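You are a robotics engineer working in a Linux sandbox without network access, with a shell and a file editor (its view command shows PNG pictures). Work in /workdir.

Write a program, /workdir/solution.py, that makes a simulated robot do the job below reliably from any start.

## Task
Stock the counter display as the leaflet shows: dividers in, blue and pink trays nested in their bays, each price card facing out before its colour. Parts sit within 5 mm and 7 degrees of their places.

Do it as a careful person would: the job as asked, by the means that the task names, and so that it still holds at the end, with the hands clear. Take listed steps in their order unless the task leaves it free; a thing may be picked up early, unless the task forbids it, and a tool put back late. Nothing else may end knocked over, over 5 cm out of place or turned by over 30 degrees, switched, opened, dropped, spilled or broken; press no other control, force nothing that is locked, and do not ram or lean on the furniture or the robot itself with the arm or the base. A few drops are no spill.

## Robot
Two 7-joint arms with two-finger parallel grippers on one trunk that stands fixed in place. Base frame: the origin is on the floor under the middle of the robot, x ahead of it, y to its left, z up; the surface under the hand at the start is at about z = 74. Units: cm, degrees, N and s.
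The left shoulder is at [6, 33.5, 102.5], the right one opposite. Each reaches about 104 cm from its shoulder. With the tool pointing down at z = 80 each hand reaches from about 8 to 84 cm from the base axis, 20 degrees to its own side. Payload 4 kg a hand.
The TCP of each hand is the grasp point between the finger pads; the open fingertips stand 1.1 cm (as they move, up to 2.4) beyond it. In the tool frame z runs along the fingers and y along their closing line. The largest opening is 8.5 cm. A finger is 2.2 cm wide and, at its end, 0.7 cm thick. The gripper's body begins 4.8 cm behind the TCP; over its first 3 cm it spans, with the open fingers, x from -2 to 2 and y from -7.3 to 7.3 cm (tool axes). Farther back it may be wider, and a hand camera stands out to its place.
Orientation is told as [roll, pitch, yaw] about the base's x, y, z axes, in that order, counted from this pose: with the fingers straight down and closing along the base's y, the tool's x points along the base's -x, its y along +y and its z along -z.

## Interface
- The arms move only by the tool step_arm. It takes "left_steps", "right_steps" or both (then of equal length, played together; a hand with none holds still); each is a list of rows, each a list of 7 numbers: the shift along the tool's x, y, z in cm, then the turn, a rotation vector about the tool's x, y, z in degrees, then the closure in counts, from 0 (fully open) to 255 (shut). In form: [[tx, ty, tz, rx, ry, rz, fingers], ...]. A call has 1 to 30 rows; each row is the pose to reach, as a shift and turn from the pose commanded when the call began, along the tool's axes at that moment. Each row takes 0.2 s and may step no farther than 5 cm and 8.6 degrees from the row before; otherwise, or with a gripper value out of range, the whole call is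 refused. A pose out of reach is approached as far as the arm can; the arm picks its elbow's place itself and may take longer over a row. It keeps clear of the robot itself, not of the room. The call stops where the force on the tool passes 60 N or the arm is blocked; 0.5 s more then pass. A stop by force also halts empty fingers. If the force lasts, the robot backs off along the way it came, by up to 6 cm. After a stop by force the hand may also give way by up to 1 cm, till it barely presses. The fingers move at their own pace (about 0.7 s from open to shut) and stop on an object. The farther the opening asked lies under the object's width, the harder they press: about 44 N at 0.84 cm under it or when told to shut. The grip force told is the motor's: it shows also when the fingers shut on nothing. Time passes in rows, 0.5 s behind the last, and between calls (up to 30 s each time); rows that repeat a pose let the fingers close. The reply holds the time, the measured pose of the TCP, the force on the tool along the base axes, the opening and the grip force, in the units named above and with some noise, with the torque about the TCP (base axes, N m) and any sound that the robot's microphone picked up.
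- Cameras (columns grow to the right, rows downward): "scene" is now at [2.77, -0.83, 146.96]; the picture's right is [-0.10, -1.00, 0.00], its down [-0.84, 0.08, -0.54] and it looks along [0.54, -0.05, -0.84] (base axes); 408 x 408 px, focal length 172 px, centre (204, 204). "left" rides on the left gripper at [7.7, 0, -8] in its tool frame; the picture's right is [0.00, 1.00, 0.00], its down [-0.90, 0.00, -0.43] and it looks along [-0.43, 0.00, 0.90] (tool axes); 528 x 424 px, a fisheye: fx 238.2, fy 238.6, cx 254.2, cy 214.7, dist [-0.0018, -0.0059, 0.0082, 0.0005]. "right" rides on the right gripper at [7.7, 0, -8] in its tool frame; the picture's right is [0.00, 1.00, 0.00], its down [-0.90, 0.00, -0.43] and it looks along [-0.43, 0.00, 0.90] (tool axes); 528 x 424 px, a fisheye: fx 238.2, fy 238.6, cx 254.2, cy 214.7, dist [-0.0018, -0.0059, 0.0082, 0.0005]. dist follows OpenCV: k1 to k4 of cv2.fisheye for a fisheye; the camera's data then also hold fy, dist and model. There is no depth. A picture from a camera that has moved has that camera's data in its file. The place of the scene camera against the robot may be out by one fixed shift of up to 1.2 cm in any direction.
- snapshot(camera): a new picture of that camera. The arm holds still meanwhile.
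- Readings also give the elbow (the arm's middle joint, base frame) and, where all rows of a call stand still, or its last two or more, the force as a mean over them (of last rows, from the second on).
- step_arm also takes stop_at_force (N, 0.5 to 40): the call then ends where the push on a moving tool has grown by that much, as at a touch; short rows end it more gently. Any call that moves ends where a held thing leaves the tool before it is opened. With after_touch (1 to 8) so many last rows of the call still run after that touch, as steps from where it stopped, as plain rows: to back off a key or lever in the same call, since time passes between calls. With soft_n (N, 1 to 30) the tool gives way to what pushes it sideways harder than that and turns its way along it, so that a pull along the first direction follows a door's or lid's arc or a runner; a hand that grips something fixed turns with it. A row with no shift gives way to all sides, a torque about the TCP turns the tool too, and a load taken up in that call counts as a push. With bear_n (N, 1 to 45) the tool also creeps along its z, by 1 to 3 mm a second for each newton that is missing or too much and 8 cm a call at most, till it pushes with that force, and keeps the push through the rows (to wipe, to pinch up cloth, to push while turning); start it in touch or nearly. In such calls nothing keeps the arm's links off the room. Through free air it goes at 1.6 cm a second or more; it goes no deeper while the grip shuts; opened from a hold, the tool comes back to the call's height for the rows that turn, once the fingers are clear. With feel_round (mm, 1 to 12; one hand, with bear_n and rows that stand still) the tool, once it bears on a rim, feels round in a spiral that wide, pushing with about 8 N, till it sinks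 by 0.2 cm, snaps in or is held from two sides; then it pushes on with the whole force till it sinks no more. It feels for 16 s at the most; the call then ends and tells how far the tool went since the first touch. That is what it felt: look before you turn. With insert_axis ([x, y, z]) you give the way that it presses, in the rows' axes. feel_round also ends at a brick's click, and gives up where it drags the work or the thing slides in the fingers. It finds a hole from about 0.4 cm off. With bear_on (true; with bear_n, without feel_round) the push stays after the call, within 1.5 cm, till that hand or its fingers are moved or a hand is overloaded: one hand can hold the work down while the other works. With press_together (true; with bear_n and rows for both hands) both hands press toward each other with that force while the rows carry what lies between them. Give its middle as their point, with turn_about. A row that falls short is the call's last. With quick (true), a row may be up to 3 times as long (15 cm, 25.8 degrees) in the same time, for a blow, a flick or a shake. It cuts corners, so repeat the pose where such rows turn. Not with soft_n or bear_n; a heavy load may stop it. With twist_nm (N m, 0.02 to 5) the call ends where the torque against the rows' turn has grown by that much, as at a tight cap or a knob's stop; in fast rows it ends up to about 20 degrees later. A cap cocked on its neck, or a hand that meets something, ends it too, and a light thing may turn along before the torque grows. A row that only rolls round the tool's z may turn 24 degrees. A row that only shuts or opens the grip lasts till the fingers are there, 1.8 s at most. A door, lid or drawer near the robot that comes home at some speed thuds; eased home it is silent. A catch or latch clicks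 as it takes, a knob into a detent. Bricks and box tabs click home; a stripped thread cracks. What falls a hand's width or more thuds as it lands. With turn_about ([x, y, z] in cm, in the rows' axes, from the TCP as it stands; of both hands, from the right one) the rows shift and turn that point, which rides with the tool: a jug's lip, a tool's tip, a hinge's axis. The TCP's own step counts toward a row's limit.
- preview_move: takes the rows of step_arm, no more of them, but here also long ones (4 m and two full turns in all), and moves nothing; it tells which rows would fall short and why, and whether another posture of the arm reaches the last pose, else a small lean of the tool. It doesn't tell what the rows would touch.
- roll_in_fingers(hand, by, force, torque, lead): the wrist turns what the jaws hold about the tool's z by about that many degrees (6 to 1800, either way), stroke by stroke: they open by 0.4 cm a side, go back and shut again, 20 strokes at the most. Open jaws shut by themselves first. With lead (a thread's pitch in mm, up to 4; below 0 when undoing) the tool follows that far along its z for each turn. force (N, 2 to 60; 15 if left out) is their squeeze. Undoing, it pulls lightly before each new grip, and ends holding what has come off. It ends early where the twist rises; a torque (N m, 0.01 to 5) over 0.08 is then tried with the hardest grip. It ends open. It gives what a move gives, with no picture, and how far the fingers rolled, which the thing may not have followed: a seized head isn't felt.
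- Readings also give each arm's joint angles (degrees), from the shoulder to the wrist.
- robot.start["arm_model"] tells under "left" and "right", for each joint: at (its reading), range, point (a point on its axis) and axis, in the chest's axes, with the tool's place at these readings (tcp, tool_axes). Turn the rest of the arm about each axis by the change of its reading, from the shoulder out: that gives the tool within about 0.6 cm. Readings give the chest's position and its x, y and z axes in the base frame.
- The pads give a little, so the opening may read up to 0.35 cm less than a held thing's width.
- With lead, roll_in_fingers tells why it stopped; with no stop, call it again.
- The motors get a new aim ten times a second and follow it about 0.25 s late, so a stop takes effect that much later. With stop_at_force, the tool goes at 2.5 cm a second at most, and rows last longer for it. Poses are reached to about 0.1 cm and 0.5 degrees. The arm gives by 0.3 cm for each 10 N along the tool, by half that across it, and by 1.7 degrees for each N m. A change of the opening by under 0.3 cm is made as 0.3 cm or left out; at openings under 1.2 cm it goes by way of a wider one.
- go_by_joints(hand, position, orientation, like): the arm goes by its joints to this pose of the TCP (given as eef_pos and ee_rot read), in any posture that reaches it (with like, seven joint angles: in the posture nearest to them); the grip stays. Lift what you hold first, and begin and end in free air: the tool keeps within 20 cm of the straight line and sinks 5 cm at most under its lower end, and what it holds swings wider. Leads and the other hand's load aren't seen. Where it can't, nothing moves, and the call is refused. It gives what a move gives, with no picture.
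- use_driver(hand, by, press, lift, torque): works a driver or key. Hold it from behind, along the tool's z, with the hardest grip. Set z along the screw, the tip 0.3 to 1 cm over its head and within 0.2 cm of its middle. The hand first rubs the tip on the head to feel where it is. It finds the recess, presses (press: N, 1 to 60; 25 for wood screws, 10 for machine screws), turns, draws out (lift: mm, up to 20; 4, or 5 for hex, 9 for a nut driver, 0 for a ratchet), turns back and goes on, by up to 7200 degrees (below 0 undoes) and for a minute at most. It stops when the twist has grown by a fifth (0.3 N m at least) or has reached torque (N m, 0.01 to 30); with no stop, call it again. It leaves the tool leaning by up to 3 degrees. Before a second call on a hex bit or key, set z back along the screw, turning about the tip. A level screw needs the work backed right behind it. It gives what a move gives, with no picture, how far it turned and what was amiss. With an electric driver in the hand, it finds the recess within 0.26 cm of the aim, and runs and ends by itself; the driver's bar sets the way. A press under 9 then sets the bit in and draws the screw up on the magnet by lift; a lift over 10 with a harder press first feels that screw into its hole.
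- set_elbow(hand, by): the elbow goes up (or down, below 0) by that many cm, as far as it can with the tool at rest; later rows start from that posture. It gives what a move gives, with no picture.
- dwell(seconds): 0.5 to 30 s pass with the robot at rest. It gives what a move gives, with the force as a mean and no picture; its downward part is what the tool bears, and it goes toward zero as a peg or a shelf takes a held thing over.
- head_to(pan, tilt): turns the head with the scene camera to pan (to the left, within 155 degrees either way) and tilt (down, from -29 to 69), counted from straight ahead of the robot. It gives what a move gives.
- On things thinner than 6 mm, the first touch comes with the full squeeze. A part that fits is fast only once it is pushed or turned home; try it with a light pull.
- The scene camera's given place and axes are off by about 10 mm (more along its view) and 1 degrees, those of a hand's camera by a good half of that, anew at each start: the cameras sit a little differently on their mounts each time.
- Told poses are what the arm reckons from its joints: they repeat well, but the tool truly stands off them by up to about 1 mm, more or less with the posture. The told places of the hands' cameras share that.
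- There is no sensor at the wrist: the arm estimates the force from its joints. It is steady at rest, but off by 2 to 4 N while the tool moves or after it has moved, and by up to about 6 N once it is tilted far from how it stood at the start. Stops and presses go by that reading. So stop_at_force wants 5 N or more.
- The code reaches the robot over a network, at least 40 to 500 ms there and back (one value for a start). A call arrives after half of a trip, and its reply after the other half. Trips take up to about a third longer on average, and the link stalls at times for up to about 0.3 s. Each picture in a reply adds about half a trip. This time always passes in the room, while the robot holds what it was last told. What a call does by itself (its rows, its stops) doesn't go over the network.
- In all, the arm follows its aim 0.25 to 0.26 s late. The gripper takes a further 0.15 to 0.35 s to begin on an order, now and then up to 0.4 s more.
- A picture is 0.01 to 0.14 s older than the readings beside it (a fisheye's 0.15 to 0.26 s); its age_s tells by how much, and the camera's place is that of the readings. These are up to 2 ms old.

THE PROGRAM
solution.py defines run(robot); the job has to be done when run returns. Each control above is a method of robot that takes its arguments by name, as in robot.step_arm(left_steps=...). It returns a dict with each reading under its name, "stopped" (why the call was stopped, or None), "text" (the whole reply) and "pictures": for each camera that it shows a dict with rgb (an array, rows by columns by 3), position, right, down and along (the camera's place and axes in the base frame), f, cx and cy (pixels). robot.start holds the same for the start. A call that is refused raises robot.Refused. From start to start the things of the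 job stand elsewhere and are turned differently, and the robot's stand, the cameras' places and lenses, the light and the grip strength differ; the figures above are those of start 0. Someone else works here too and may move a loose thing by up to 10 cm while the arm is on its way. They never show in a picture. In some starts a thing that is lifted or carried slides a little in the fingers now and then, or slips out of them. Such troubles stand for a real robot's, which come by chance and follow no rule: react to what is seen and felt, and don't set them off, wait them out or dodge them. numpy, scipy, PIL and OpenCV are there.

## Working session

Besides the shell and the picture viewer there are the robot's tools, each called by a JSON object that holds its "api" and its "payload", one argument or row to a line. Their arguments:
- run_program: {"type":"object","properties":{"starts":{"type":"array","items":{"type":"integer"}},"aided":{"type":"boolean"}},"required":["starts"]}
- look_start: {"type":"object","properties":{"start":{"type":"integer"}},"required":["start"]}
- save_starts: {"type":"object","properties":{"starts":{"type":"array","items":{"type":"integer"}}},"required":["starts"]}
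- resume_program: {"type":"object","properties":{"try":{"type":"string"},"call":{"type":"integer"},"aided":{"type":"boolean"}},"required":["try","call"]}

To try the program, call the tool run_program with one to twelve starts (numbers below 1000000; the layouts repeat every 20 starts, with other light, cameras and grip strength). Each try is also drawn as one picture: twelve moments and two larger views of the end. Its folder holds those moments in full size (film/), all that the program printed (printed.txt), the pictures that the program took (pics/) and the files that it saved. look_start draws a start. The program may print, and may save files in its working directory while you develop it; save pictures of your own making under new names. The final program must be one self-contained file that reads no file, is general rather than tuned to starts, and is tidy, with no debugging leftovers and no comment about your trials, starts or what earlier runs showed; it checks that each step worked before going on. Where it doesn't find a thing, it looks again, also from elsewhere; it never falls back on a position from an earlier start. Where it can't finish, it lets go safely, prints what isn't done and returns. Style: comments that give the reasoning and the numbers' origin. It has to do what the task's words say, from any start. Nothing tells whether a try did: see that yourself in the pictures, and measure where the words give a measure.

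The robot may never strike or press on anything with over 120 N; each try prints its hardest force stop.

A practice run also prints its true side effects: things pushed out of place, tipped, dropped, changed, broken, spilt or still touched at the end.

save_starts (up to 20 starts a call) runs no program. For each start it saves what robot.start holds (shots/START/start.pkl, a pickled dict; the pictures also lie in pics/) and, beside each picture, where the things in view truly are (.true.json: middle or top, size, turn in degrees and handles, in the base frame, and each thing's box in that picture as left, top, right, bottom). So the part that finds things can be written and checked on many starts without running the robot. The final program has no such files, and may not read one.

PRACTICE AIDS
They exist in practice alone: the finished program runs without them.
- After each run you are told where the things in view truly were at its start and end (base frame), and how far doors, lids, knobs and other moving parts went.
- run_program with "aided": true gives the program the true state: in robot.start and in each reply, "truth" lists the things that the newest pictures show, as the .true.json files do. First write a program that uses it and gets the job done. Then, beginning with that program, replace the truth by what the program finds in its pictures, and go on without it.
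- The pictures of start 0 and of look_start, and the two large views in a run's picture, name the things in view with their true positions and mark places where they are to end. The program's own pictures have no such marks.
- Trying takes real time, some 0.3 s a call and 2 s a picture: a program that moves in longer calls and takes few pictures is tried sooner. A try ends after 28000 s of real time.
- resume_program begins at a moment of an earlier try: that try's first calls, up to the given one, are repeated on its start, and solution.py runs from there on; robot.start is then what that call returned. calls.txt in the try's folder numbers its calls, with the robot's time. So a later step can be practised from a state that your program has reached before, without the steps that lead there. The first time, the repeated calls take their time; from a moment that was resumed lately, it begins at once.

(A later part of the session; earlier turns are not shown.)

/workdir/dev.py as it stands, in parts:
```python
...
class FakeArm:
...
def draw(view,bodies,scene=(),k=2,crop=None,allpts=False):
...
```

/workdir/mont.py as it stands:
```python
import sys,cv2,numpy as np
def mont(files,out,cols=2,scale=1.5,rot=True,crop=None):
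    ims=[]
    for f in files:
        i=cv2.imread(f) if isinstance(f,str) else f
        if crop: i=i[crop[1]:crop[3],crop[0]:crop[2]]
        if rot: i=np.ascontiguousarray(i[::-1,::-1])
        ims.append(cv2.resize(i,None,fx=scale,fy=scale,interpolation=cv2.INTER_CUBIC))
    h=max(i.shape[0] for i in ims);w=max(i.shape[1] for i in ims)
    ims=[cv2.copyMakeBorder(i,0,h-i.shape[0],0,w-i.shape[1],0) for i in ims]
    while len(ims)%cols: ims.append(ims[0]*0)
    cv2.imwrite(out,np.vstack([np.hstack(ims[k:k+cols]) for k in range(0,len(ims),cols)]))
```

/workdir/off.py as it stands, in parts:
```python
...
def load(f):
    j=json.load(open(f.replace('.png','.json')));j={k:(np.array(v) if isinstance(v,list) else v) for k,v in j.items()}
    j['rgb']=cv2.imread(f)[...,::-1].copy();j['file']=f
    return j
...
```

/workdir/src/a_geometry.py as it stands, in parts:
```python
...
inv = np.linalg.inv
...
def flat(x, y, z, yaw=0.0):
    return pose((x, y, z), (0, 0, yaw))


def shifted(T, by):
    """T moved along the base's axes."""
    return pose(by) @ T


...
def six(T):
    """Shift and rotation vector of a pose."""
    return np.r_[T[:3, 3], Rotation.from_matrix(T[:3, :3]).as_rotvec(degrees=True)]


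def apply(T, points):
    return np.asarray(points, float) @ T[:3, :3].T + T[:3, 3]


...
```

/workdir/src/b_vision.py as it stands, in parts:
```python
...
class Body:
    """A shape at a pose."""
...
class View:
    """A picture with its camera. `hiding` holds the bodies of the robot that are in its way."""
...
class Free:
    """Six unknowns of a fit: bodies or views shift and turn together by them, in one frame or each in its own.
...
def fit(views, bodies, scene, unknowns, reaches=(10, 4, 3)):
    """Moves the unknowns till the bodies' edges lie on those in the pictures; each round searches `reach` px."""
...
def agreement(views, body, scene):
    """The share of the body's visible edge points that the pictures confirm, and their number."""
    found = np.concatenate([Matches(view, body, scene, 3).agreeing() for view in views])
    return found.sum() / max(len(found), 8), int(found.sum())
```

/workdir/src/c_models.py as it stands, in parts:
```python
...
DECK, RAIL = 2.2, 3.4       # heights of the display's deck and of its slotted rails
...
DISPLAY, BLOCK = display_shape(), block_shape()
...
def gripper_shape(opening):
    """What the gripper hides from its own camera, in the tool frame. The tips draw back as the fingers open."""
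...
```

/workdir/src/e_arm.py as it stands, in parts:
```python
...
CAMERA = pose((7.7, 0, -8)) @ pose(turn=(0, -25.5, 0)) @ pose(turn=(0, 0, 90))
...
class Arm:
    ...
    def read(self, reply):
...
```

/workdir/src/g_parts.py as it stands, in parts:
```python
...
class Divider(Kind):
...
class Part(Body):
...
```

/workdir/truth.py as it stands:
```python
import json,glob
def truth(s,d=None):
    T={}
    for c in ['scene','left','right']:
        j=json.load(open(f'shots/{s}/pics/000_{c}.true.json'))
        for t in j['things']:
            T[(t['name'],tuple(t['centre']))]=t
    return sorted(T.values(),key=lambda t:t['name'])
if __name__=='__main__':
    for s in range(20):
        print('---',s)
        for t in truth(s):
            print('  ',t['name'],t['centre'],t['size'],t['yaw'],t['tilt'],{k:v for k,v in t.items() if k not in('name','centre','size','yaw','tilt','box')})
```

{"api": "run_program", "payload": {
  "starts": [2,4,5,6],
  "aided": true
}}

```text
start 2: the program ran to its end; ended at 2305 s after 1330 calls; force stops 0; side effects: none; picture: runs/014_start2/film.png
truly, at the start (base frame, cm): shelf divider middle [25.4, 2.1, 76.5], turned 90.0 degrees; shelf divider middle [29.6, 1.3, 76.5], turned -88.0 degrees; shelf divider middle [34.1, 1.9, 76.5], turned -92.0 degrees; snack tray middle [54.9, 25.4, 75.9], turned -93.0 degrees; snack tray middle [41.6, -43.1, 75.9], turned 178.0 degrees; snack tray middle [33.4, 45.8, 75.9], turned 92.0 degrees; snack tray middle [61.5, -21.3, 75.9], turned -81.0 degrees; snack tray middle [34.6, 28.1, 75.9], turned -74.0 degrees; snack tray middle [33.6, -24.6, 75.9], turned -76.0 degrees; snack tray middle [59.6, 52.4, 75.9], turned -66.0 degrees; price card middle [66.1,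 -34.3, 77.1], turned -67.0 degrees; price card middle [61.5, -36.3, 77.1], turned -67.0 degrees; counter display middle [47.7, 3.0, 79.0], turned -90.0 degrees; leaflet middle [78.4, 10.6, 87.3], turned -97.0 degrees; ticket block middle [63.8, -35.3, 75.0], turned -67.0 degrees
truly, at the end (base frame, cm): shelf divider middle [48.0, -9.8, 78.7], turned 0.0 degrees; shelf divider middle [48.1, 15.8, 78.7], turned 0.0 degrees; shelf divider middle [48.1, 2.9, 78.7], turned 180.0 degrees; snack tray middle [48.0, 9.3, 79.8], turned -91.0 degrees; snack tray middle [48.0, 9.3, 78.7], turned -91.0 degrees; snack tray middle [48.0, 9.3, 78.1], turned -91.0 degrees; snack tray middle [48.0, 9.3, 79.2], turned -91.0 degrees; snack tray middle [48.1, -3.6, 78.7], turned -90.0 degrees; snack tray middle [48.1, -3.6, 78.1], turned 90.0 degrees; snack tray middle [48.1, -3.6, 79.2], turned -90.0 degrees; price card middle [38.0, 9.3, 76.9], turned -90.0 degrees; price card middle [38.1, -3.5, 76.9], turned -90.0 degrees
the blue tray slipped out of the fingers; looking again
the pink tray slipped out of the fingers; looking again
the pink card does not sit right; looking again
no pink card can be taken; looking again
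no pink card can be taken; looking again
no pink card can be taken; looking again
no pink card can be taken; looking again
no pink card can be taken; looking again
no pink card can be taken; looking again
no pink card can be taken; looking again
Stopping: no pink card could be put in
Not done: pink card

start 4: the program ran to its end; ended at 2134 s after 1168 calls; force stops 0; side effects: none; picture: runs/014_start4/film.png
truly, at the start (base frame, cm): shelf divider middle [31.2, -18.6, 76.5], turned -91.0 degrees; shelf divider middle [36.8, 0.0, 76.5], turned -84.0 degrees; shelf divider middle [43.1, -6.5, 76.5], turned -79.0 degrees; snack tray middle [63.0, 24.5, 75.9], turned -108.0 degrees; snack tray middle [51.1, -49.3, 75.9], turned 100.0 degrees; snack tray middle [44.2, 43.1, 75.9], turned 20.0 degrees; snack tray middle [64.3, -28.6, 75.9], turned -90.0 degrees; snack tray middle [38.9, 22.3, 75.9], turned -84.0 degrees; snack tray middle [43.6, -26.6, 75.9], turned -95.0 degrees; snack tray middle [73.0, 44.5, 75.9], turned -174.0 degrees; price card middle [74.8, -41.2, 77.1], turned -91.0 degrees; price card middle [69.8, -41.1, 77.1], turned -91.0 degrees; counter display middle [57.7, -2.0, 79.0], turned -90.0 degrees; leaflet middle [86.5, 7.2, 87.3], turned -90.0 degrees
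truly, at the end (base frame, cm): shelf divider middle [58.1, 10.8, 78.7], turned 0.0 degrees; shelf divider middle [58.1, -2.0, 78.7], turned 0.0 degrees; shelf divider middle [58.1, -14.8, 78.7], turned 0.0 degrees; snack tray middle [58.1, 4.4, 79.8], turned -90.0 degrees; snack tray middle [58.1, 4.4, 78.7], turned 90.0 degrees; snack tray middle [58.1, 4.4, 78.1], turned 90.0 degrees; snack tray middle [58.1, 4.4, 79.2], turned -90.0 degrees; snack tray middle [58.0, -8.4, 78.1], turned 90.0 degrees; snack tray middle [58.0, -8.3, 79.2], turned -90.0 degrees; snack tray middle [58.0, -8.3, 78.7], turned -90.0 degrees; price card middle [78.6, -40.6, 74.1], turned -91.0 degrees; price card middle [69.8, -41.1, 77.1], turned -91.0 degrees
the right arm stays in an awkward posture
the fingers missed the pink tray; looking again
the right arm stays in an awkward posture
the right arm stays in an awkward posture
the right arm stays in an awkward posture
the right arm stays in an awkward posture
the right arm stays in an awkward posture
the blue card does not go into its place; looking again
the right arm stays in an awkward posture
no blue card can be taken; looking again
the right arm stays in an awkward posture
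no blue card can be taken; looking again
the right arm stays in an awkward posture
no blue card can be taken; looking again
the right arm stays in an awkward posture
no blue card can be taken; looking again
no blue card can be taken; looking again
the right arm stays in an awkward posture
no blue card can be taken; looking again
the right arm stays in an awkward posture
no blue card can be taken; looking again
Stopping: no blue card could be put in
Not done: blue card, pink card

start 5: the program ran to its end; ended at 1832 s after 979 calls; force stops 0; side effects: none; picture: runs/014_start5/film.png
truly, at the start (base frame, cm): shelf divider middle [29.2, -0.1, 76.5], turned 91.0 degrees; shelf divider middle [33.3, 0.5, 76.5], turned -94.0 degrees; shelf divider middle [38.6, 5.2, 76.5], turned -83.0 degrees; snack tray middle [65.1, 27.0, 75.9], turned -89.0 degrees; snack tray middle [43.4, -43.8, 75.9], turned 97.0 degrees; snack tray middle [37.2, 51.1, 75.9], turned -21.0 degrees; snack tray middle [61.3, -21.0, 75.9], turned -89.0 degrees; snack tray middle [40.5, 27.7, 75.9], turned 86.0 degrees; snack tray middle [43.4, -19.3, 75.9], turned 84.0 degrees; snack tray middle [72.0, 42.5, 75.9], turned 172.0 degrees; price card middle [71.1, -33.3, 77.1], turned -66.0 degrees; price card middle [66.5, -35.3, 77.1], turned -66.0 degrees; counter display middle [52.7, 3.0, 79.0], turned -90.0 degrees
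truly, at the end (base frame, cm): shelf divider middle [53.0, 15.8, 78.7], turned 0.0 degrees; shelf divider middle [53.1, -9.8, 78.7], turned 0.0 degrees; shelf divider middle [53.0, 3.0, 78.7], turned 0.0 degrees; snack tray middle [53.1, 9.3, 79.8], turned -90.0 degrees; snack tray middle [53.1, 9.3, 78.1], turned -90.0 degrees; snack tray middle [53.1, 9.3, 78.7], turned 90.0 degrees; snack tray middle [53.1, 9.3, 79.2], turned -90.0 degrees; snack tray middle [53.2, -3.4, 78.1], turned -90.0 degrees; snack tray middle [53.2, -3.4, 78.7], turned 90.0 degrees; snack tray middle [53.2, -3.4, 79.2], turned -90.0 degrees; price card middle [43.0, 9.3, 76.9], turned -90.0 degrees; price card middle [43.0, -3.5, 76.9], turned -90.0 degrees
the divider is not where it was; looking again
the left arm stays in an awkward posture
the left arm stays in an awkward posture
the blue card does not go into its place; looking again
the left arm stays in an awkward posture
the blue card does not go into its place; looking again
the left arm stays in an awkward posture
the blue card does not go into its place; looking again
the left arm stays in an awkward posture
the blue card does not go into its place; looking again
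the left arm stays in an awkward posture
the blue card does not go into its place; looking again
the left arm stays in an awkward posture
the left arm stays in an awkward posture
The display is stocked.

start 6: the program ran to its end; ended at 1193 s after 722 calls; force stops 0; side effects: none; picture: runs/014_start6/film.png
truly, at the start (base frame, cm): shelf divider middle [38.5, 19.0, 76.5], turned 92.0 degrees; shelf divider middle [43.4, -1.5, 76.5], turned -83.0 degrees; shelf divider middle [49.3, 3.3, 76.5], turned -86.0 degrees; snack tray middle [70.0, 27.1, 75.9], turned -82.0 degrees; snack tray middle [56.2, -49.6, 75.9], turned -96.0 degrees; snack tray middle [59.2, 46.4, 75.9], turned -161.0 degrees; snack tray middle [71.5, -23.8, 75.9], turned 105.0 degrees; snack tray middle [49.8, 25.2, 75.9], turned -86.0 degrees; snack tray middle [51.7, -29.5, 75.9], turned 158.0 degrees; snack tray middle [77.5, 47.3, 75.9], turned 37.0 degrees; price card middle [76.3, -38.1, 77.1], turned -80.0 degrees; price card middle [71.3, -38.9, 77.1], turned -80.0 degrees; counter display middle [62.7, 3.0, 79.0], turned -90.0 degrees
truly, at the end (base frame, cm): shelf divider middle [64.7, 3.0, 78.7], turned 180.0 degrees; shelf divider middle [64.4, -9.8, 78.7], turned 0.0 degrees; shelf divider middle [64.7, 15.8, 78.7], turned 0.0 degrees; snack tray middle [62.7, 9.7, 79.8], turned -90.0 degrees; snack tray middle [62.7, 9.7, 79.2], turned -90.0 degrees; snack tray middle [62.8, 9.7, 78.1], turned -90.0 degrees; snack tray middle [62.7, 9.7, 78.7], turned 90.0 degrees; snack tray middle [49.8, 25.2, 75.9], turned -86.0 degrees; snack tray middle [64.6, -3.6, 78.1], turned 90.0 degrees; snack tray middle [77.5, 47.3, 75.9], turned 37.0 degrees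; price card middle [76.3, -38.1, 77.1], turned -80.0 degrees; price card middle [71.3, -38.9, 77.1], turned -80.0 degrees
no clear way for the right hand; looking again
the fingers missed the blue tray; looking again
no clear way for the right hand; looking again
no clear way for the right hand; looking again
no blue tray can be taken; looking again
no blue tray can be taken; looking again
no blue tray can be taken; looking again
Stopping: no blue tray could be put in
Not done: blue tray, pink tray, blue tray, pink tray, blue tray, blue card, pink card
```

```bash
cd /workdir; grep -v -E "preview|not workable|as much as|shift True|faces_out|overview" runs/014_start6/log.txt | cut -c1-230 | tail -n +12 | head -100
```

```text
 59    98  refit pink tray[ 77.34  47.32  73.99  -0.02  -0.02 126.86] 8 share 0.96 true-est [ 0.16 -0.02  0.06] yaw 37.0 tilt 0
 69   128  refit blue card[ 66.92 -30.37  74.79  -0.09   0.54  17.8 ] 3 share 0.08 true-est [ 4.36 -8.54  0.01] yaw -80.0 tilt 0
 69   128  refit blue card[ 76.3  -37.92  74.8    0.1   -0.9    9.52] 3 share 0.64 true-est [ 0.04 -0.17 -0.  ] yaw -80.0 tilt 0
 69   128  refit pink card[ 71.22 -38.46  74.79  -0.03   0.15   9.61] 3 share 0.65 true-est [ 0.07 -0.44  0.01] yaw -80.0 tilt 0
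 69   128  refit block[ 73.76 -38.43  73.99   0.    -0.     9.55] 3 share 0.82 true-est [ 0.04 -0.07  0.01] yaw -80.0 tilt 0
 69   128  refit block[ 78.73 -37.6   73.99   0.    -0.     9.24] 3 share 0.36 true-est [-4.93 -0.9   0.01] yaw -80.0 tilt 0
 69   128  refit blue card[ 76.23 -37.99  74.8    0.04   0.16   9.49] 3 share 0.79 true-est [ 0.07 -0.11 -0.  ] yaw -80.0 tilt 0
 69   128  refit pink card[ 71.22 -38.5   74.79  -0.02   0.23   9.49] 3 share 0.78 true-est [ 0.07 -0.4   0.01] yaw -80.0 tilt 0
 72   128  choose (divider[43.24 -1.46 74.    0.14  0.17 96.96], right, 0, place[  0.  -12.8   2.2], 4.71)
 75   136    refit divider[43.31 -1.5  74.01  0.13  0.15 96.97] 1 share 0.98 true-est [ 0.08 -0.   -0.01] yaw -83.0 tilt 0
 88   156    held: [-0.   -0.    0.03 -0.   -0.33 -0.  ] display [ 0.    0.01  0.04 -0.04] share 0.99 153 fits 1 true-est [ 0.07 -0.02 -0.03] yaw 0.0 tilt 0 
 91   159    held: [-0.02  0.01 -0.09 -0.    0.45  0.01] display [-0.   -0.    0.03  0.03] share 0.90 152 fits 1 true-est [ 0.12  0.01 -0.1 ] yaw 0.0 tilt 0 
 91   159    short 0.0
 93   164    shift False off [-0.03 -0.    0.23 -0.1   0.01  0.04] z 2.34 F [-0.7  1.8  2.8] open 0.29 j [ 33.  56.  24.  66. -23.  63.  -8.]
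 97   168    seated: [-0.02 -0.   -0.04  0.04 -0.21  0.04] display [ 0.01 -0.01 -0.03 -0.03] share 0.98 167 fits 1 true-est [ 0.16 -0.02 -0.02] yaw 0.0 tilt 0 est [  0.01 -12.78   2.18]
 97   168  filled [0.03 0.23]
102   174  choose (divider[38.31 19.13 74.    0.03  0.05 91.58], left, 0, place[0.  0.  2.2], 4.80)
106   184    refit divider[38.38 19.07 74.01  0.03  0.05 91.57] 1 share 0.97 true-est [ 0.12 -0.07 -0.01] yaw 92.0 tilt 0
119   204    held: [-0.06  0.02 -1.56  0.04  1.71 -0.02] display [-0.03 -0.   -0.    0.06] share 0.46 65 fits 6 true-est [ 0.11  0.03 -1.6 ] yaw 180.0 tilt 0 
122   209    held: [-1.25  0.03  1.46  0.01 -2.52 -0.02] display [-0.01 -0.03 -0.    0.  ] share 0.66 108 fits 5 true-est [ 1.38  0.01 -0.18] yaw -180.0 tilt 3 
125   213    held: [ 0.09 -0.01 -0.03 -0.    0.15 -0.01] display [ 0.41  0.01  0.01 -0.24] share 0.57 96 fits 1 true-est [ 1.29  0.   -0.16] yaw 180.0 tilt 1 
128   215    held: [ 0.46  0.01  0.03 -0.01 -0.36  0.01] display [ 0.4   0.03 -0.02 -0.02] share 0.48 80 fits 1 true-est [ 0.87  0.06 -0.05] yaw 180.0 tilt 0 
128   215    short 0.0
134   225    seated: [-0.26  0.06  0.02  1.29 -0.15  0.65] display [ 0.2  -0.   -0.01  0.01] share 0.93 168 fits 1 true-est [ 0.73  0.   -0.04] yaw 180.0 tilt 0 est [ 0.06 -0.06  2.23]
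134   225  filled [0.07 1.44]
140   234  choose (divider[49.19  3.28 73.99  0.21  0.28 94.37], left, 0, place[ 0.  12.8  2.2], 5.27)
143   239    refit divider[49.2   3.32 73.99  0.12  0.18 94.37] 1 share 1.00 true-est [ 0.09 -0.02  0.01] yaw -86.0 tilt 0
156   260    held: [ 0.05  0.02 -0.06  0.   -0.26  0.01] display [ 0.54 -0.05 -0.01 -0.08] share 0.74 116 fits 1 true-est [ 0.06  0.08 -0.  ] yaw 0.0 tilt 0 
159   262    held: [-0.05 -0.01  0.05 -0.    0.29 -0.01] display [ 0.02  0.03  0.   -0.02] share 0.47 80 fits 1 true-est [ 0.13 -0.02  0.02] yaw 0.0 tilt 0 
159   262    short 0.0
161   268    shift False off [-0.05 -0.03  0.15  0.2   0.02  0.06] z 2.21 F [0.4 1.  1. ] open 0.29 j [ 39.  62.  54.  68. -49.  72.  13.]
165   272    seated: [-0.01 -0.03  0.01  0.06  0.07  0.08] display [-0.02 -0.02 -0.    0.1 ] share 0.89 159 fits 1 true-est [ 0.15 -0.01 -0.01] yaw 0.0 tilt 0 est [ 0.05 12.85  2.21]
165   272  filled [0.07 0.1 ]
171   281  choose (blue tray[ 59.09  46.42  74.     0.04  -0.01 108.81], left, 23, place[0.  6.4 2.2], 5.62)
175   291    refit blue tray[ 59.04  46.46  74.    -0.08  -0.01 108.84] 1 share 1.00 true-est [ 0.16 -0.06  0.05] yaw -161.0 tilt 0
185   311    held: [-0.22  0.01  0.07 -1.98  0.    0.56] display [-0.02  0.    0.01 -0.09] share 0.70 122 fits 1 true-est [ 0.12 -0.06  0.05] yaw -90.0 tilt 2 
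187   313    held: [ 0.01  0.01 -0.02 -0.25 -0.11 -0.01] display [-0.01  0.04 -0.   -0.03] share 0.70 123 fits 1 true-est [ 0.1  -0.12  0.03] yaw -90.0 tilt 0 
187   313    short 0.0
193   326    seated: [ 0.17  0.34  0.1  -0.51 -0.61  0.35] display [-0.    0.03 -0.02  0.01] share 0.76 133 fits 1 true-est [ 0.29  0.25 -0.06] yaw -91.0 tilt 0 est [-0.16  6.03  2.31]
193   326    slide_tray [64.46  9.44 76.2 ]
200   340    seated: [-0.06 -0.16 -0.03  0.77  0.22 -0.52] display [ 0.    0.01 -0.    0.02] share 0.90 156 fits 1 true-est [ 0.19 -0.02  0.09] yaw -91.0 tilt 0 est [0.06 6.55 2.17]
200   340  filled [0.19 0.97]
205   346  choose (pink tray[ 51.62 -29.5   74.02  -0.04  -0.07  67.65], right, 0, place[ 0.  -6.4  2.2], 5.19)
209   358    refit pink tray[ 51.59 -29.43  74.01  -0.03  -0.04  67.8 ] 1 share 1.00 true-est [ 0.11 -0.07  0.04] yaw 158.0 tilt 0
219   378    held: [0.03 0.03 0.04 2.07 0.05 0.01] display [ 0.03 -0.04  0.04  0.04] share 0.88 134 fits 1 true-est [ 0.06 -0.12  0.03] yaw 90.0 tilt 2 
221   381    held: [ 0.02  0.01 -0.23  0.58  0.15  0.23] display [-0.   -0.04  0.01  0.04] share 0.90 123 fits 1 true-est [ 0.21 -0.09 -0.04] yaw 90.0 tilt 0 
221   381    short 0.1
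226   393    seated: [ 0.12 -0.05 -0.07  0.34 -0.04  0.45] display [ 0.01  0.08 -0.    0.05] share 0.92 189 fits 1 true-est [ 0.05 -0.1   0.08] yaw 90.0 tilt 0 est [ 0.11 -6.53  2.13]
226   393  filled [0.19 0.52]
229   393  choose (blue tray[ 71.38 -23.82  74.     0.05   0.02  15.19], right, 4, place[0.  6.4 2.8], 10.65)
232   398    refit blue tray[ 71.26 -23.69  74.02   0.05  -0.    15.23] 1 share 0.97 true-est [ 0.24 -0.1   0.03] yaw 105.0 tilt 0
241   412    held: [-0.29  0.    0.71 -0.19  0.27 -1.84] display [ 0.02  0.04  0.07 -0.06] share 0.48 84 fits 15 true-est [-0.25  0.15  0.09] yaw 90.0 tilt 4 
243   418    held: [ 0.02 -0.   -0.21  0.92 -0.15 -0.32] display [-0.   -0.01  0.03 -0.  ] share 0.49 88 fits 1 true-est [-0.18  0.03 -0.01] yaw 88.0 tilt 4 
243   418    lead 0.25
243   418    short 1.3
248   429    seated: [ 0.22  0.18 -0.11  0.31 -0.16 -0.4 ] display [ 0.03 -0.02 -0.01 -0.02] share 0.97 212 fits 1 true-est [ 0.08 -0.05  0.03] yaw 89.0 tilt 0 est [0.19 6.61 2.69]
248   429    slide_tray [64.54  9.45 76.93]
248   429    slide_tray RAISED NoWay('no clear way for the right hand')
248   429  carry_out RAISED NoWay('no clear way for the right hand')
248   429  free_hand
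248   429  review [64.73  9.66 76.82]
313   528  choose (blue tray[ 56.07 -49.51  73.99   0.04   0.08 174.09], right, 14, place[0.  6.4 2.8], 10.85)
317   541    refit blue tray[ 55.98 -49.38  73.99   0.04  -0.03 174.14] 1 share 0.99 true-est [ 0.22 -0.22  0.06] yaw -96.0 tilt 0
322   547  carry_out RAISED Trouble('the fingers missed the blue tray')
322   547  free_hand
324   551  review [ 55.98 -49.38  73.99]
351   593    refit blue tray[ 58.13 -54.07  73.98  -0.02   0.04 174.2 ] 8 share 0.99 true-est [ 0.17 -0.03  0.07] yaw -96.0 tilt 0
379   645  unwind
380   651  unwound left [-21.6  -4.   10.1 104.1   0.6  79.8  91.6]
383   651  choose (blue tray[ 58.13 -54.07  73.98  -0.02   0.04 174.2 ], right, 18, place[0.  6.4 2.8], 11.45)
386   657    refit blue tray[ 58.16 -53.88  73.98  -0.     0.06 174.4 ] 1 share 0.99 true-est [ 0.14 -0.22  0.07] yaw -96.0 tilt 0
395   671    held: [-0.31  0.08  0.78  1.83  1.5  -1.22] display [-0.04 -0.05 -0.08  0.02] share 0.47 88 fits 18 true-est [-0.26  0.17  0.34] yaw -91.0 tilt 3 
397   678    held: [ 0.1  -0.   -0.51  1.4  -1.56 -0.41] display [-0.01  0.01 -0.02  0.01] share 0.57 98 fits 1 true-est [0.01 0.13 0.15] yaw -91.0 tilt 2 
397   678    lead 0
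397   678    short 1.5
402   689    seated: [ 0.54  0.04  0.21  1.21 -1.29 -2.82] display [-0.01 -0.01 -0.02 -0.04] share 0.77 161 fits 1 true-est [-0.69  0.29 -0.19] yaw 88.0 tilt 0 est [-0.53  6.37  3.03]
402   689    slide_tray [64.48  9.4  76.81]
402   689    slide_tray RAISED NoWay('no clear way for the right hand')
402   689  carry_out RAISED NoWay('no clear way for the right hand')
402   689  free_hand
402   689  review [63.95  9.37 77.04]
467   794  choose (blue tray[69.86 27.12 74.    0.01 -0.03  7.9 ], left, 42, place[-12. -36.   0.], 16.01)
470   799    refit blue tray[69.87 27.13 74.01  0.02 -0.07  8.09] 1 share 0.99 true-est [ 0.14 -0.03  0.04] yaw -82.0 tilt 0
480   815    held: [ 0.11  0.    0.59  0.91  0.28 -0.13] display [-0.  0.  0. -0.] share 0.78 108 fits 1 true-est [-0.15  0.16  0.3 ] yaw -45.0 tilt 3 
482   817    held: [-0.03 -0.01 -0.07  0.23  0.02  0.04] display [-0.  0.  0. -0.] share 0.80 109 fits 1 true-est [-0.16  0.17  0.3 ] yaw -46.0 tilt 2 
482   817    short 0.0
487   830  filled [0.17 0.15]
493   838  choose (blue tray[ 52.27 -32.93  73.84   0.08  -0.1   44.62], right, 0, place[0.  6.4 2.8], 8.53)
497   850    refit blue tray[ 52.   -32.65  73.88   0.05  -0.13  44.46] 1 share 0.99 true-est [ 0.1  -0.15  0.17] yaw -46.0 tilt 0
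507   871    held: [ 0.03  0.02 -0.11  2.1  -0.07  0.06] display [-0.01 -0.03 -0.02  0.01] share 0.84 127 fits 1 true-est [ 0.17 -0.03  0.05] yaw -90.0 tilt 2 
509   873    held: [ 0.07 -0.   -0.09  0.49  0.01  0.06] display [-0.01  0.04  0.01  0.02] share 0.77 117 fits 1 true-est [ 0.19 -0.07 -0.03] yaw -90.0 tilt 0 
509   873    lead 0.5
509   873    short 2.0
514   884    seated: [-0.18  0.22 -0.04  0.35 -0.57  0.54] display [-0.02 -0.01 -0.    0.06] share 0.49 95 fits 1 true-est [-1.46  0.08 -0.5 ] yaw -90.0 tilt 0 est [-0.16  6.64  2.76]
514   884    slide_tray [64.44  9.39 76.79]
514   884    slide_tray RAISED NoWay('no clear way for the right hand')
514   884  carry_out RAISED NoWay('no clear way for the right hand')
514   884  free_hand
514   884  review [64.28  9.63 76.75]
574   977  choose RAISED Trouble('no blue tray can be taken')
```

View /workdir/runs/014_start6/film.png

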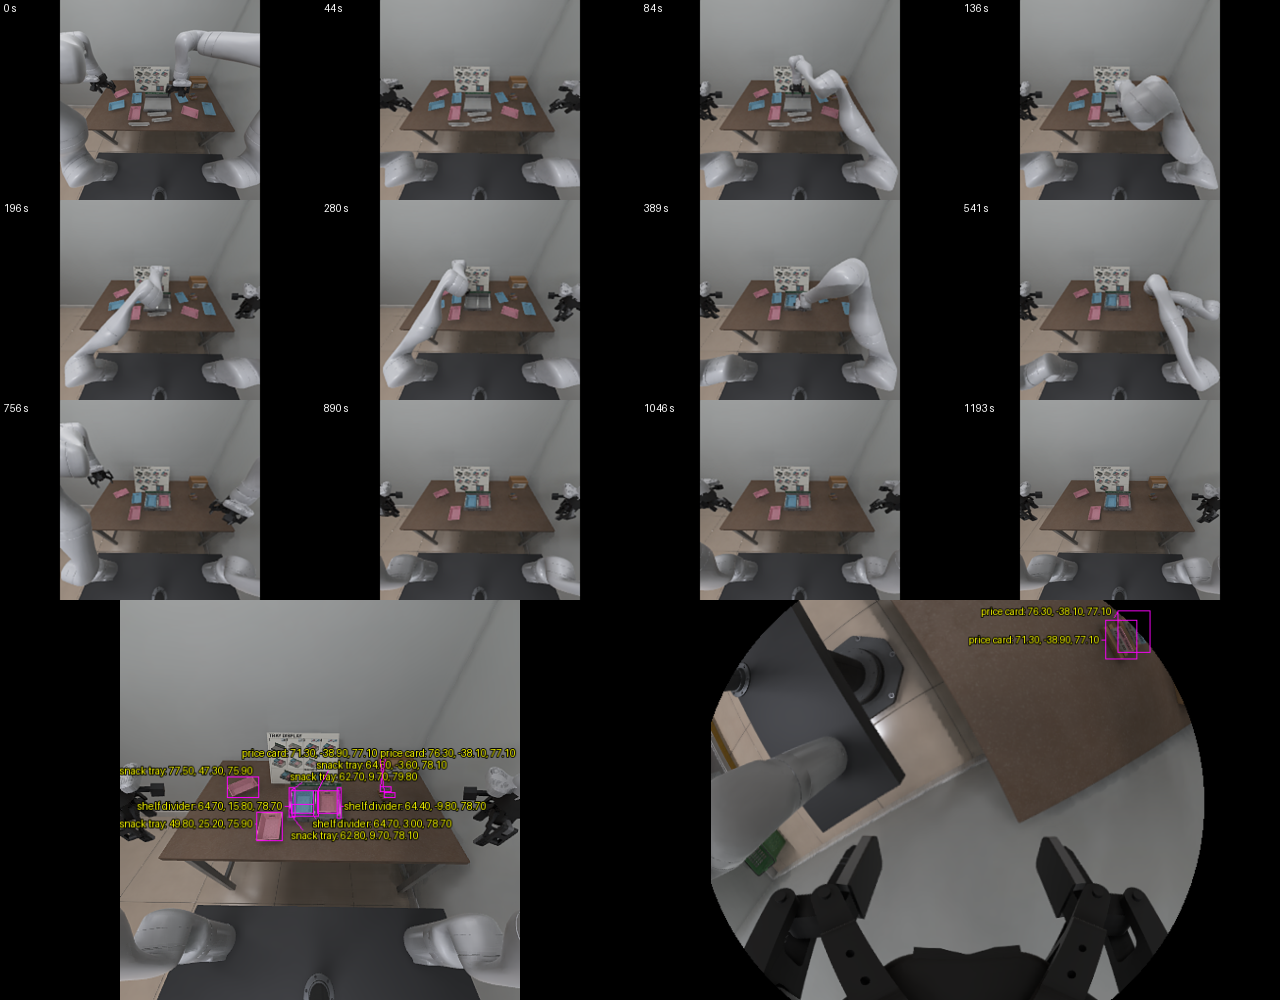

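```bash
cd /workdir && cat >> dev.py <<'EOF'
def pic_of_call(run):
    "maps the call number of each snapshot to its file"
    calls=[int(l.split()[0]) for l in open(f'runs/{run}/calls.txt') if 'snapshot' in l]
    files=sorted([f for f in glob.glob(f'runs/{run}/pics/*.png') if '/000_' not in f],key=lambda f:int(f.split('/')[-1].split('_')[0]))
    assert len(calls)==len(files),(len(calls),len(files))
    return dict(zip(calls,files))
def view_at(run,call,opening=8.5):
    DT,M=pickle.load(open(f'runs/{run}/cal.pkl','rb'));f=pic_of_call(run)[call];a=FakeArm('left' if 'left' in f else 'right');a.mount=M[a.name]
    v=View(off.load(f),a);v.file=f;v.tool=v.told@inv(CAMERA);v.hiding=[Body(gripper_shape(opening),v.tool)];return v
def disp(run): return Body(DISPLAY,pickle.load(open(f'runs/{run}/cal.pkl','rb'))[0],'display')
EOF
cat > t21.py <<'EOF'
exec(open('dev.py').read())
ims=[]
for run,c,gi,placed in(('014_start6',119,0,[-12.8]),('014_start6',156,0,[-12.8,0])):
    vs=[view_at(run,c-1,.29),view_at(run,c)];tool=vs[0].tool;vs[1].hiding+=vs[0].hiding
    k=Divider();p=Part(k,tool@inv(k.grasps[gi].tool));d=disp(run)
    if c>150: d.T=shifted(d.T,(1.55,0,0))
    sc=[Part(k,d.T@flat(0,y,DECK)) for y in placed]
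    U=[Free(k.slide,[p],tool),Free((0.1,0.1,0.05,0.02,0.02,0.15),[d]),Free([0.1]*6,[vs[1]])]
    fit(vs,[p,d],sc,U,(14,7,4,3));print([u.value for u in U],[agreement([v],p,[d,*sc]) for v in vs],six(inv(d.T)@p.T))
    ims+=[draw(v,[p,d],sc,k=3,crop=(apply(p.T,(0,0,1)),350)) for v in vs[1:]]
cv2.imwrite('v/a.png',np.hstack(ims))
EOF
python3 t21.py
```

```text
[array([ 0.1  , -0.001,  0.322,  0.001, -2.107, -0.   ]), array([-0.015, -0.007,  0.034, -0.002, -0.   ,  0.023]), array([-0.033,  0.02 , -0.044, -0.048,  0.017, -0.005])] [(np.float64(0.14864864864864866), 11), (np.float64(0.1875), 30)] [ -2.615  -0.055   6.692   3.53   -0.213 179.461]
[array([0.261, 0.008, 0.06 , 0.   , 0.566, 0.007]), array([-0.013, -0.065,  0.018, -0.001, -0.   , -0.254]), array([-0.011,  0.008, -0.02 , -0.024,  0.053, -0.025])] [(np.float64(0.09333333333333334), 7), (np.float64(0.6604938271604939), 107)] [ -2.749  12.79    6.897  -1.066   0.23  179.967]
```

View /workdir/v/a.png

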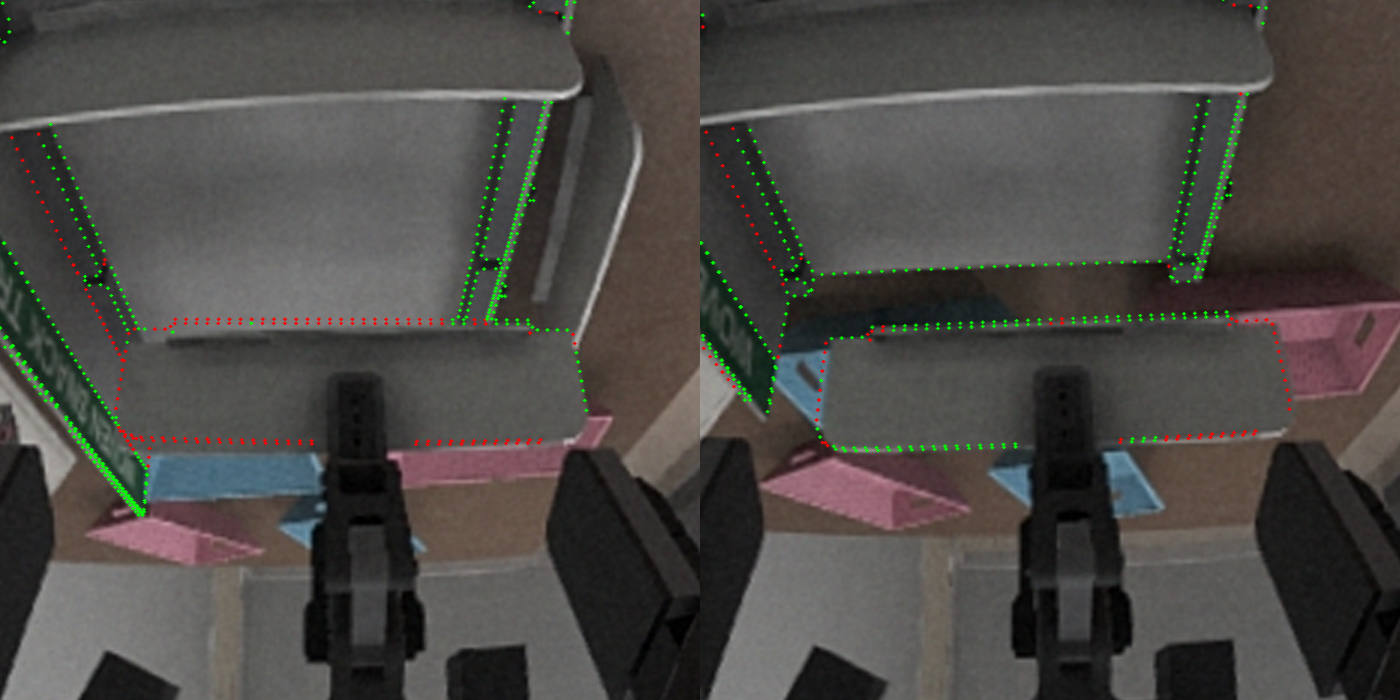

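```bash
cd /workdir && f() { grep -v -E "preview|not workable|as much as|shift True|faces_out|overview|refit|calibrate|short 0.0|free_hand" runs/014_start$1/log.txt | sed -e 's/display \[[^]]*\]//' -e 's/  */ /g' | cut -c1-170; }; f 2 | awk '$1>250' | head -105
```

```text
252 432 held: [ 0.05 0.01 -0.1 0.45 0.1 0.23] share 0.64 102 fits 1 true-est [ 0.09 -0.16 -0.08] yaw -90.0 tilt 0 
252 432 lead 0.25
252 432 short 1.7000000000000002
257 443 seated: [-0.18 -0.02 -0.1 -0.27 0.04 -0.62] share 0.80 168 fits 1 true-est [ 0.04 -0.03 0.1 ] yaw -91.0 tilt 0 est [0.17 6.38 2.72]
257 443 filled [0.19 0.75]
260 443 choose (pink tray[34.64 28.13 73.97 -0.05 -0.08 16.22], right, 0, place[ 0. -6.4 2.8], 7.84)
272 460 held: [ 0.07 -0.01 -0.02 1.45 -0.17 -0.12] share 0.88 131 fits 1 true-est [-0.03 -0.04 0.04] yaw -90.0 tilt 2 
274 462 held: [ 0.1 0.02 -0.04 0.35 -0.14 0.28] share 0.84 119 fits 1 true-est [ 0.05 -0.07 0.04] yaw -90.0 tilt 1 
274 462 lead 0.25
274 462 short 1.6
279 474 seated: [ 0.08 -0.19 -0.06 0.39 0.02 0.73] share 0.93 191 fits 1 true-est [ 0.03 -0.04 0.1 ] yaw -90.0 tilt 0 est [ 0.06 -6.56 2.76]
279 474 filled [0.19 0.79]
284 479 choose (blue tray[ 61.44 -21.27 74.01 -0.07 -0.24 9.09], left, 7, place[0. 6.4 3.4], 8.72)
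297 501 held: [ 0.05 0. -0.05 -1.48 -0.55 -0.3 ] share 0.69 106 fits 1 true-est [0. 0.08 0.06] yaw -90.0 tilt 2 
299 504 held: [ 0.03 0.01 -0.12 -0.47 0.06 0.08] share 0.69 106 fits 1 true-est [0.05 0.12 0. ] yaw -91.0 tilt 1 
299 504 lead 0.25
299 504 short 1.6
304 514 seated: [ 0.23 0.05 -0.11 -0.52 -0.22 -0.91] share 0.74 148 fits 1 true-est [-0.05 -0.01 0.05] yaw -91.0 tilt 0 est [0.25 6.51 3.27]
304 514 slide_tray [48.01 9.29 77.44]
311 529 seated: [-0.01 0.02 -0.09 -0.49 0.08 -0.68] share 0.95 158 fits 1 true-est [-0. -0.02 0. ] yaw -91.0 tilt 0 est [-0.02 6.39 3.34]
311 529 filled [0.07 0.81]
314 529 choose (pink tray[59.71 52.38 74. 0.12 -0.02 23.87], left, 11, place[ 0. -6.4 3.4], 9.49)
323 543 !! stopped in row 7 (left hand): the held thing left the tool; the commanded pose is now the [] time: 542.9 | left_eef_pos: [52.31, 49.19, 85.21] | left_ee_rot: [
323 543 shift_part RAISED Trouble('the pink tray slipped out of the fingers')
323 543 carry_out RAISED Trouble('the pink tray slipped out of the fingers')
323 543 review [59.68 52.44 81. ]
337 566 choose (pink tray[57.19 52.36 74. 0.05 -0.01 35.18], left, 9, place[ 0. -6.4 3.4], 8.76)
349 588 held: [-0.29 -0. 0.05 -1.54 0.72 0.87] share 0.67 122 fits 1 true-est [ 0.02 -0.08 -0.01] yaw -90.0 tilt 2 
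351 590 held: [-0.01 -0. 0.06 -0.11 -0.07 0.14] share 0.72 133 fits 1 true-est [-0.02 -0.08 0.07] yaw -90.0 tilt 0 
351 590 lead 0.25
351 590 short 1.6
356 602 seated: [ 0.21 0.06 -0.18 -0.51 -0.35 -0.14] share 0.82 151 fits 1 true-est [-0.07 -0.1 0.09] yaw -90.0 tilt 0 est [ 0.2 -6.45 3.25]
356 602 filled [0.24 0.64]
359 602 choose (blue tray[ 54.93 25.43 73.99 -0.22 -0.27 177.43], left, 23, place[0. 6.4 4. ], 9.75)
371 619 held: [-0.31 -0. 0.03 -1.4 0.53 0.84] share 0.67 115 fits 1 true-est [-0.04 -0.1 -0.01] yaw -90.0 tilt 1 
373 622 held: [-0.06 0. 0.1 -0.02 -0.03 0.27] share 0.68 119 fits 1 true-est [-0.07 -0.19 0.13] yaw -90.0 tilt 0 
373 622 lead 0.5
373 622 short 1.5
378 633 seated: [-0.06 -0.02 -0.13 0.53 0.06 -1.07] share 0.80 168 fits 1 true-est [-0.06 -0.04 0.06] yaw -91.0 tilt 0 est [0.05 6.41 3.91]
378 633 filled [0.11 1.23]
383 638 choose (blue card[ 66.13 -34.32 74.82 0.16 -0.44 22.76], right, 0, place[-10.06 6.4 0.6 ], 5.27)
399 667 held: [ 0.3 0.02 -0.01 -0.01 0.8 0.01] share 0.65 81 fits 1 true-est [-0.05 -0.26 -0.1 ] yaw -90.0 tilt 0 
402 670 held: [ 0.37 -0.02 -0.21 -0.02 -5.49 -0.05] share 0.56 64 fits 4 true-est [-0.03 -0.36 -0.25] yaw -90.0 tilt 1 
405 673 held: [-0.16 0. -0.2 -0. 1.41 0. ] share 0.52 58 fits 1 true-est [-0.07 -0.18 -0.51] yaw -90.0 tilt 5 
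405 673 short 0.8
411 683 seated: [ 0.34 -0.36 -0.13 -3.66 -4.46 -1.19] share 0.46 65 fits 2 true-est [-0.12 0.13 0.07] yaw -90.0 tilt 0 est [-9.67 6.02 0.52]
411 683 filled [0.33 5.87]
417 694 choose (pink card[ 61.54 -36.3 74.82 0.18 -0.84 22.94], right, 0, place[-10.06 -6.4 0.6 ], 4.25)
433 722 held: [ 0.19 0.02 0.4 -0.01 -0.27 0.01] share 0.71 97 fits 1 true-est [-0.03 -0.18 -0.14] yaw -90.0 tilt 0 
436 724 held: [-0.57 0.01 0.02 -0.06 4.93 0.02] share 0.55 71 fits 9 true-est [-0.07 0.1 -0.13] yaw -90.0 tilt 0 
439 730 held: [ 0.19 -0.01 -0.17 0.01 -1.84 -0. ] share 0.59 76 fits 1 true-est [-0.07 -0.05 -0.31] yaw -90.0 tilt 5 
441 736 shift False off [ 0.02 0.04 0.59 0.13 -0.21 0.11] z 1.11 F [-0.4 0.8 2.4] open 0.16 j [ 53. 37. 13. 105. -8. 41. 54.]
444 738 held: [ 0.31 -0.01 -0.13 0. -2.73 -0. ] share 0.69 87 fits 1 true-est [-0.03 -0.14 -0.44] yaw -90.0 tilt 3 
447 740 held: [-0.08 0.01 0.35 -0. 0.24 0. ] share 0.61 84 fits 1 true-est [-0.02 -0.05 -0.13] yaw -90.0 tilt 1 
453 752 seated: [ 0.37 -0.5 -0.12 -3.89 -3.71 -0.12] share 0.46 62 fits 2 true-est [-0.09 0.28 0.09] yaw -90.0 tilt 0 est [-9.64 -6.93 0.48]
453 752 carry_out RAISED Trouble('the pink card does not sit right')
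453 752 review [38.34 -3.94 74.52]
580 978 choose RAISED Trouble('no pink card can be taken')
690 1173 unwind
691 1178 unwound right [-11. -6.5 12.3 106.2 1.4 80.4 82.9]
691 1178 choose RAISED Trouble('no pink card can be taken')
797 1369 choose RAISED Trouble('no pink card can be taken')
901 1550 choose RAISED Trouble('no pink card can be taken')
1005 1730 choose RAISED Trouble('no pink card can be taken')
1113 1921 choose RAISED Trouble('no pink card can be taken')
1223 2116 unwind
1224 2121 unwound right [-10.3 -6.7 13. 106.3 1.4 80.3 82.9]
1224 2121 choose RAISED Trouble('no pink card can be taken')
1330 2305 cpu 85.871423802
```

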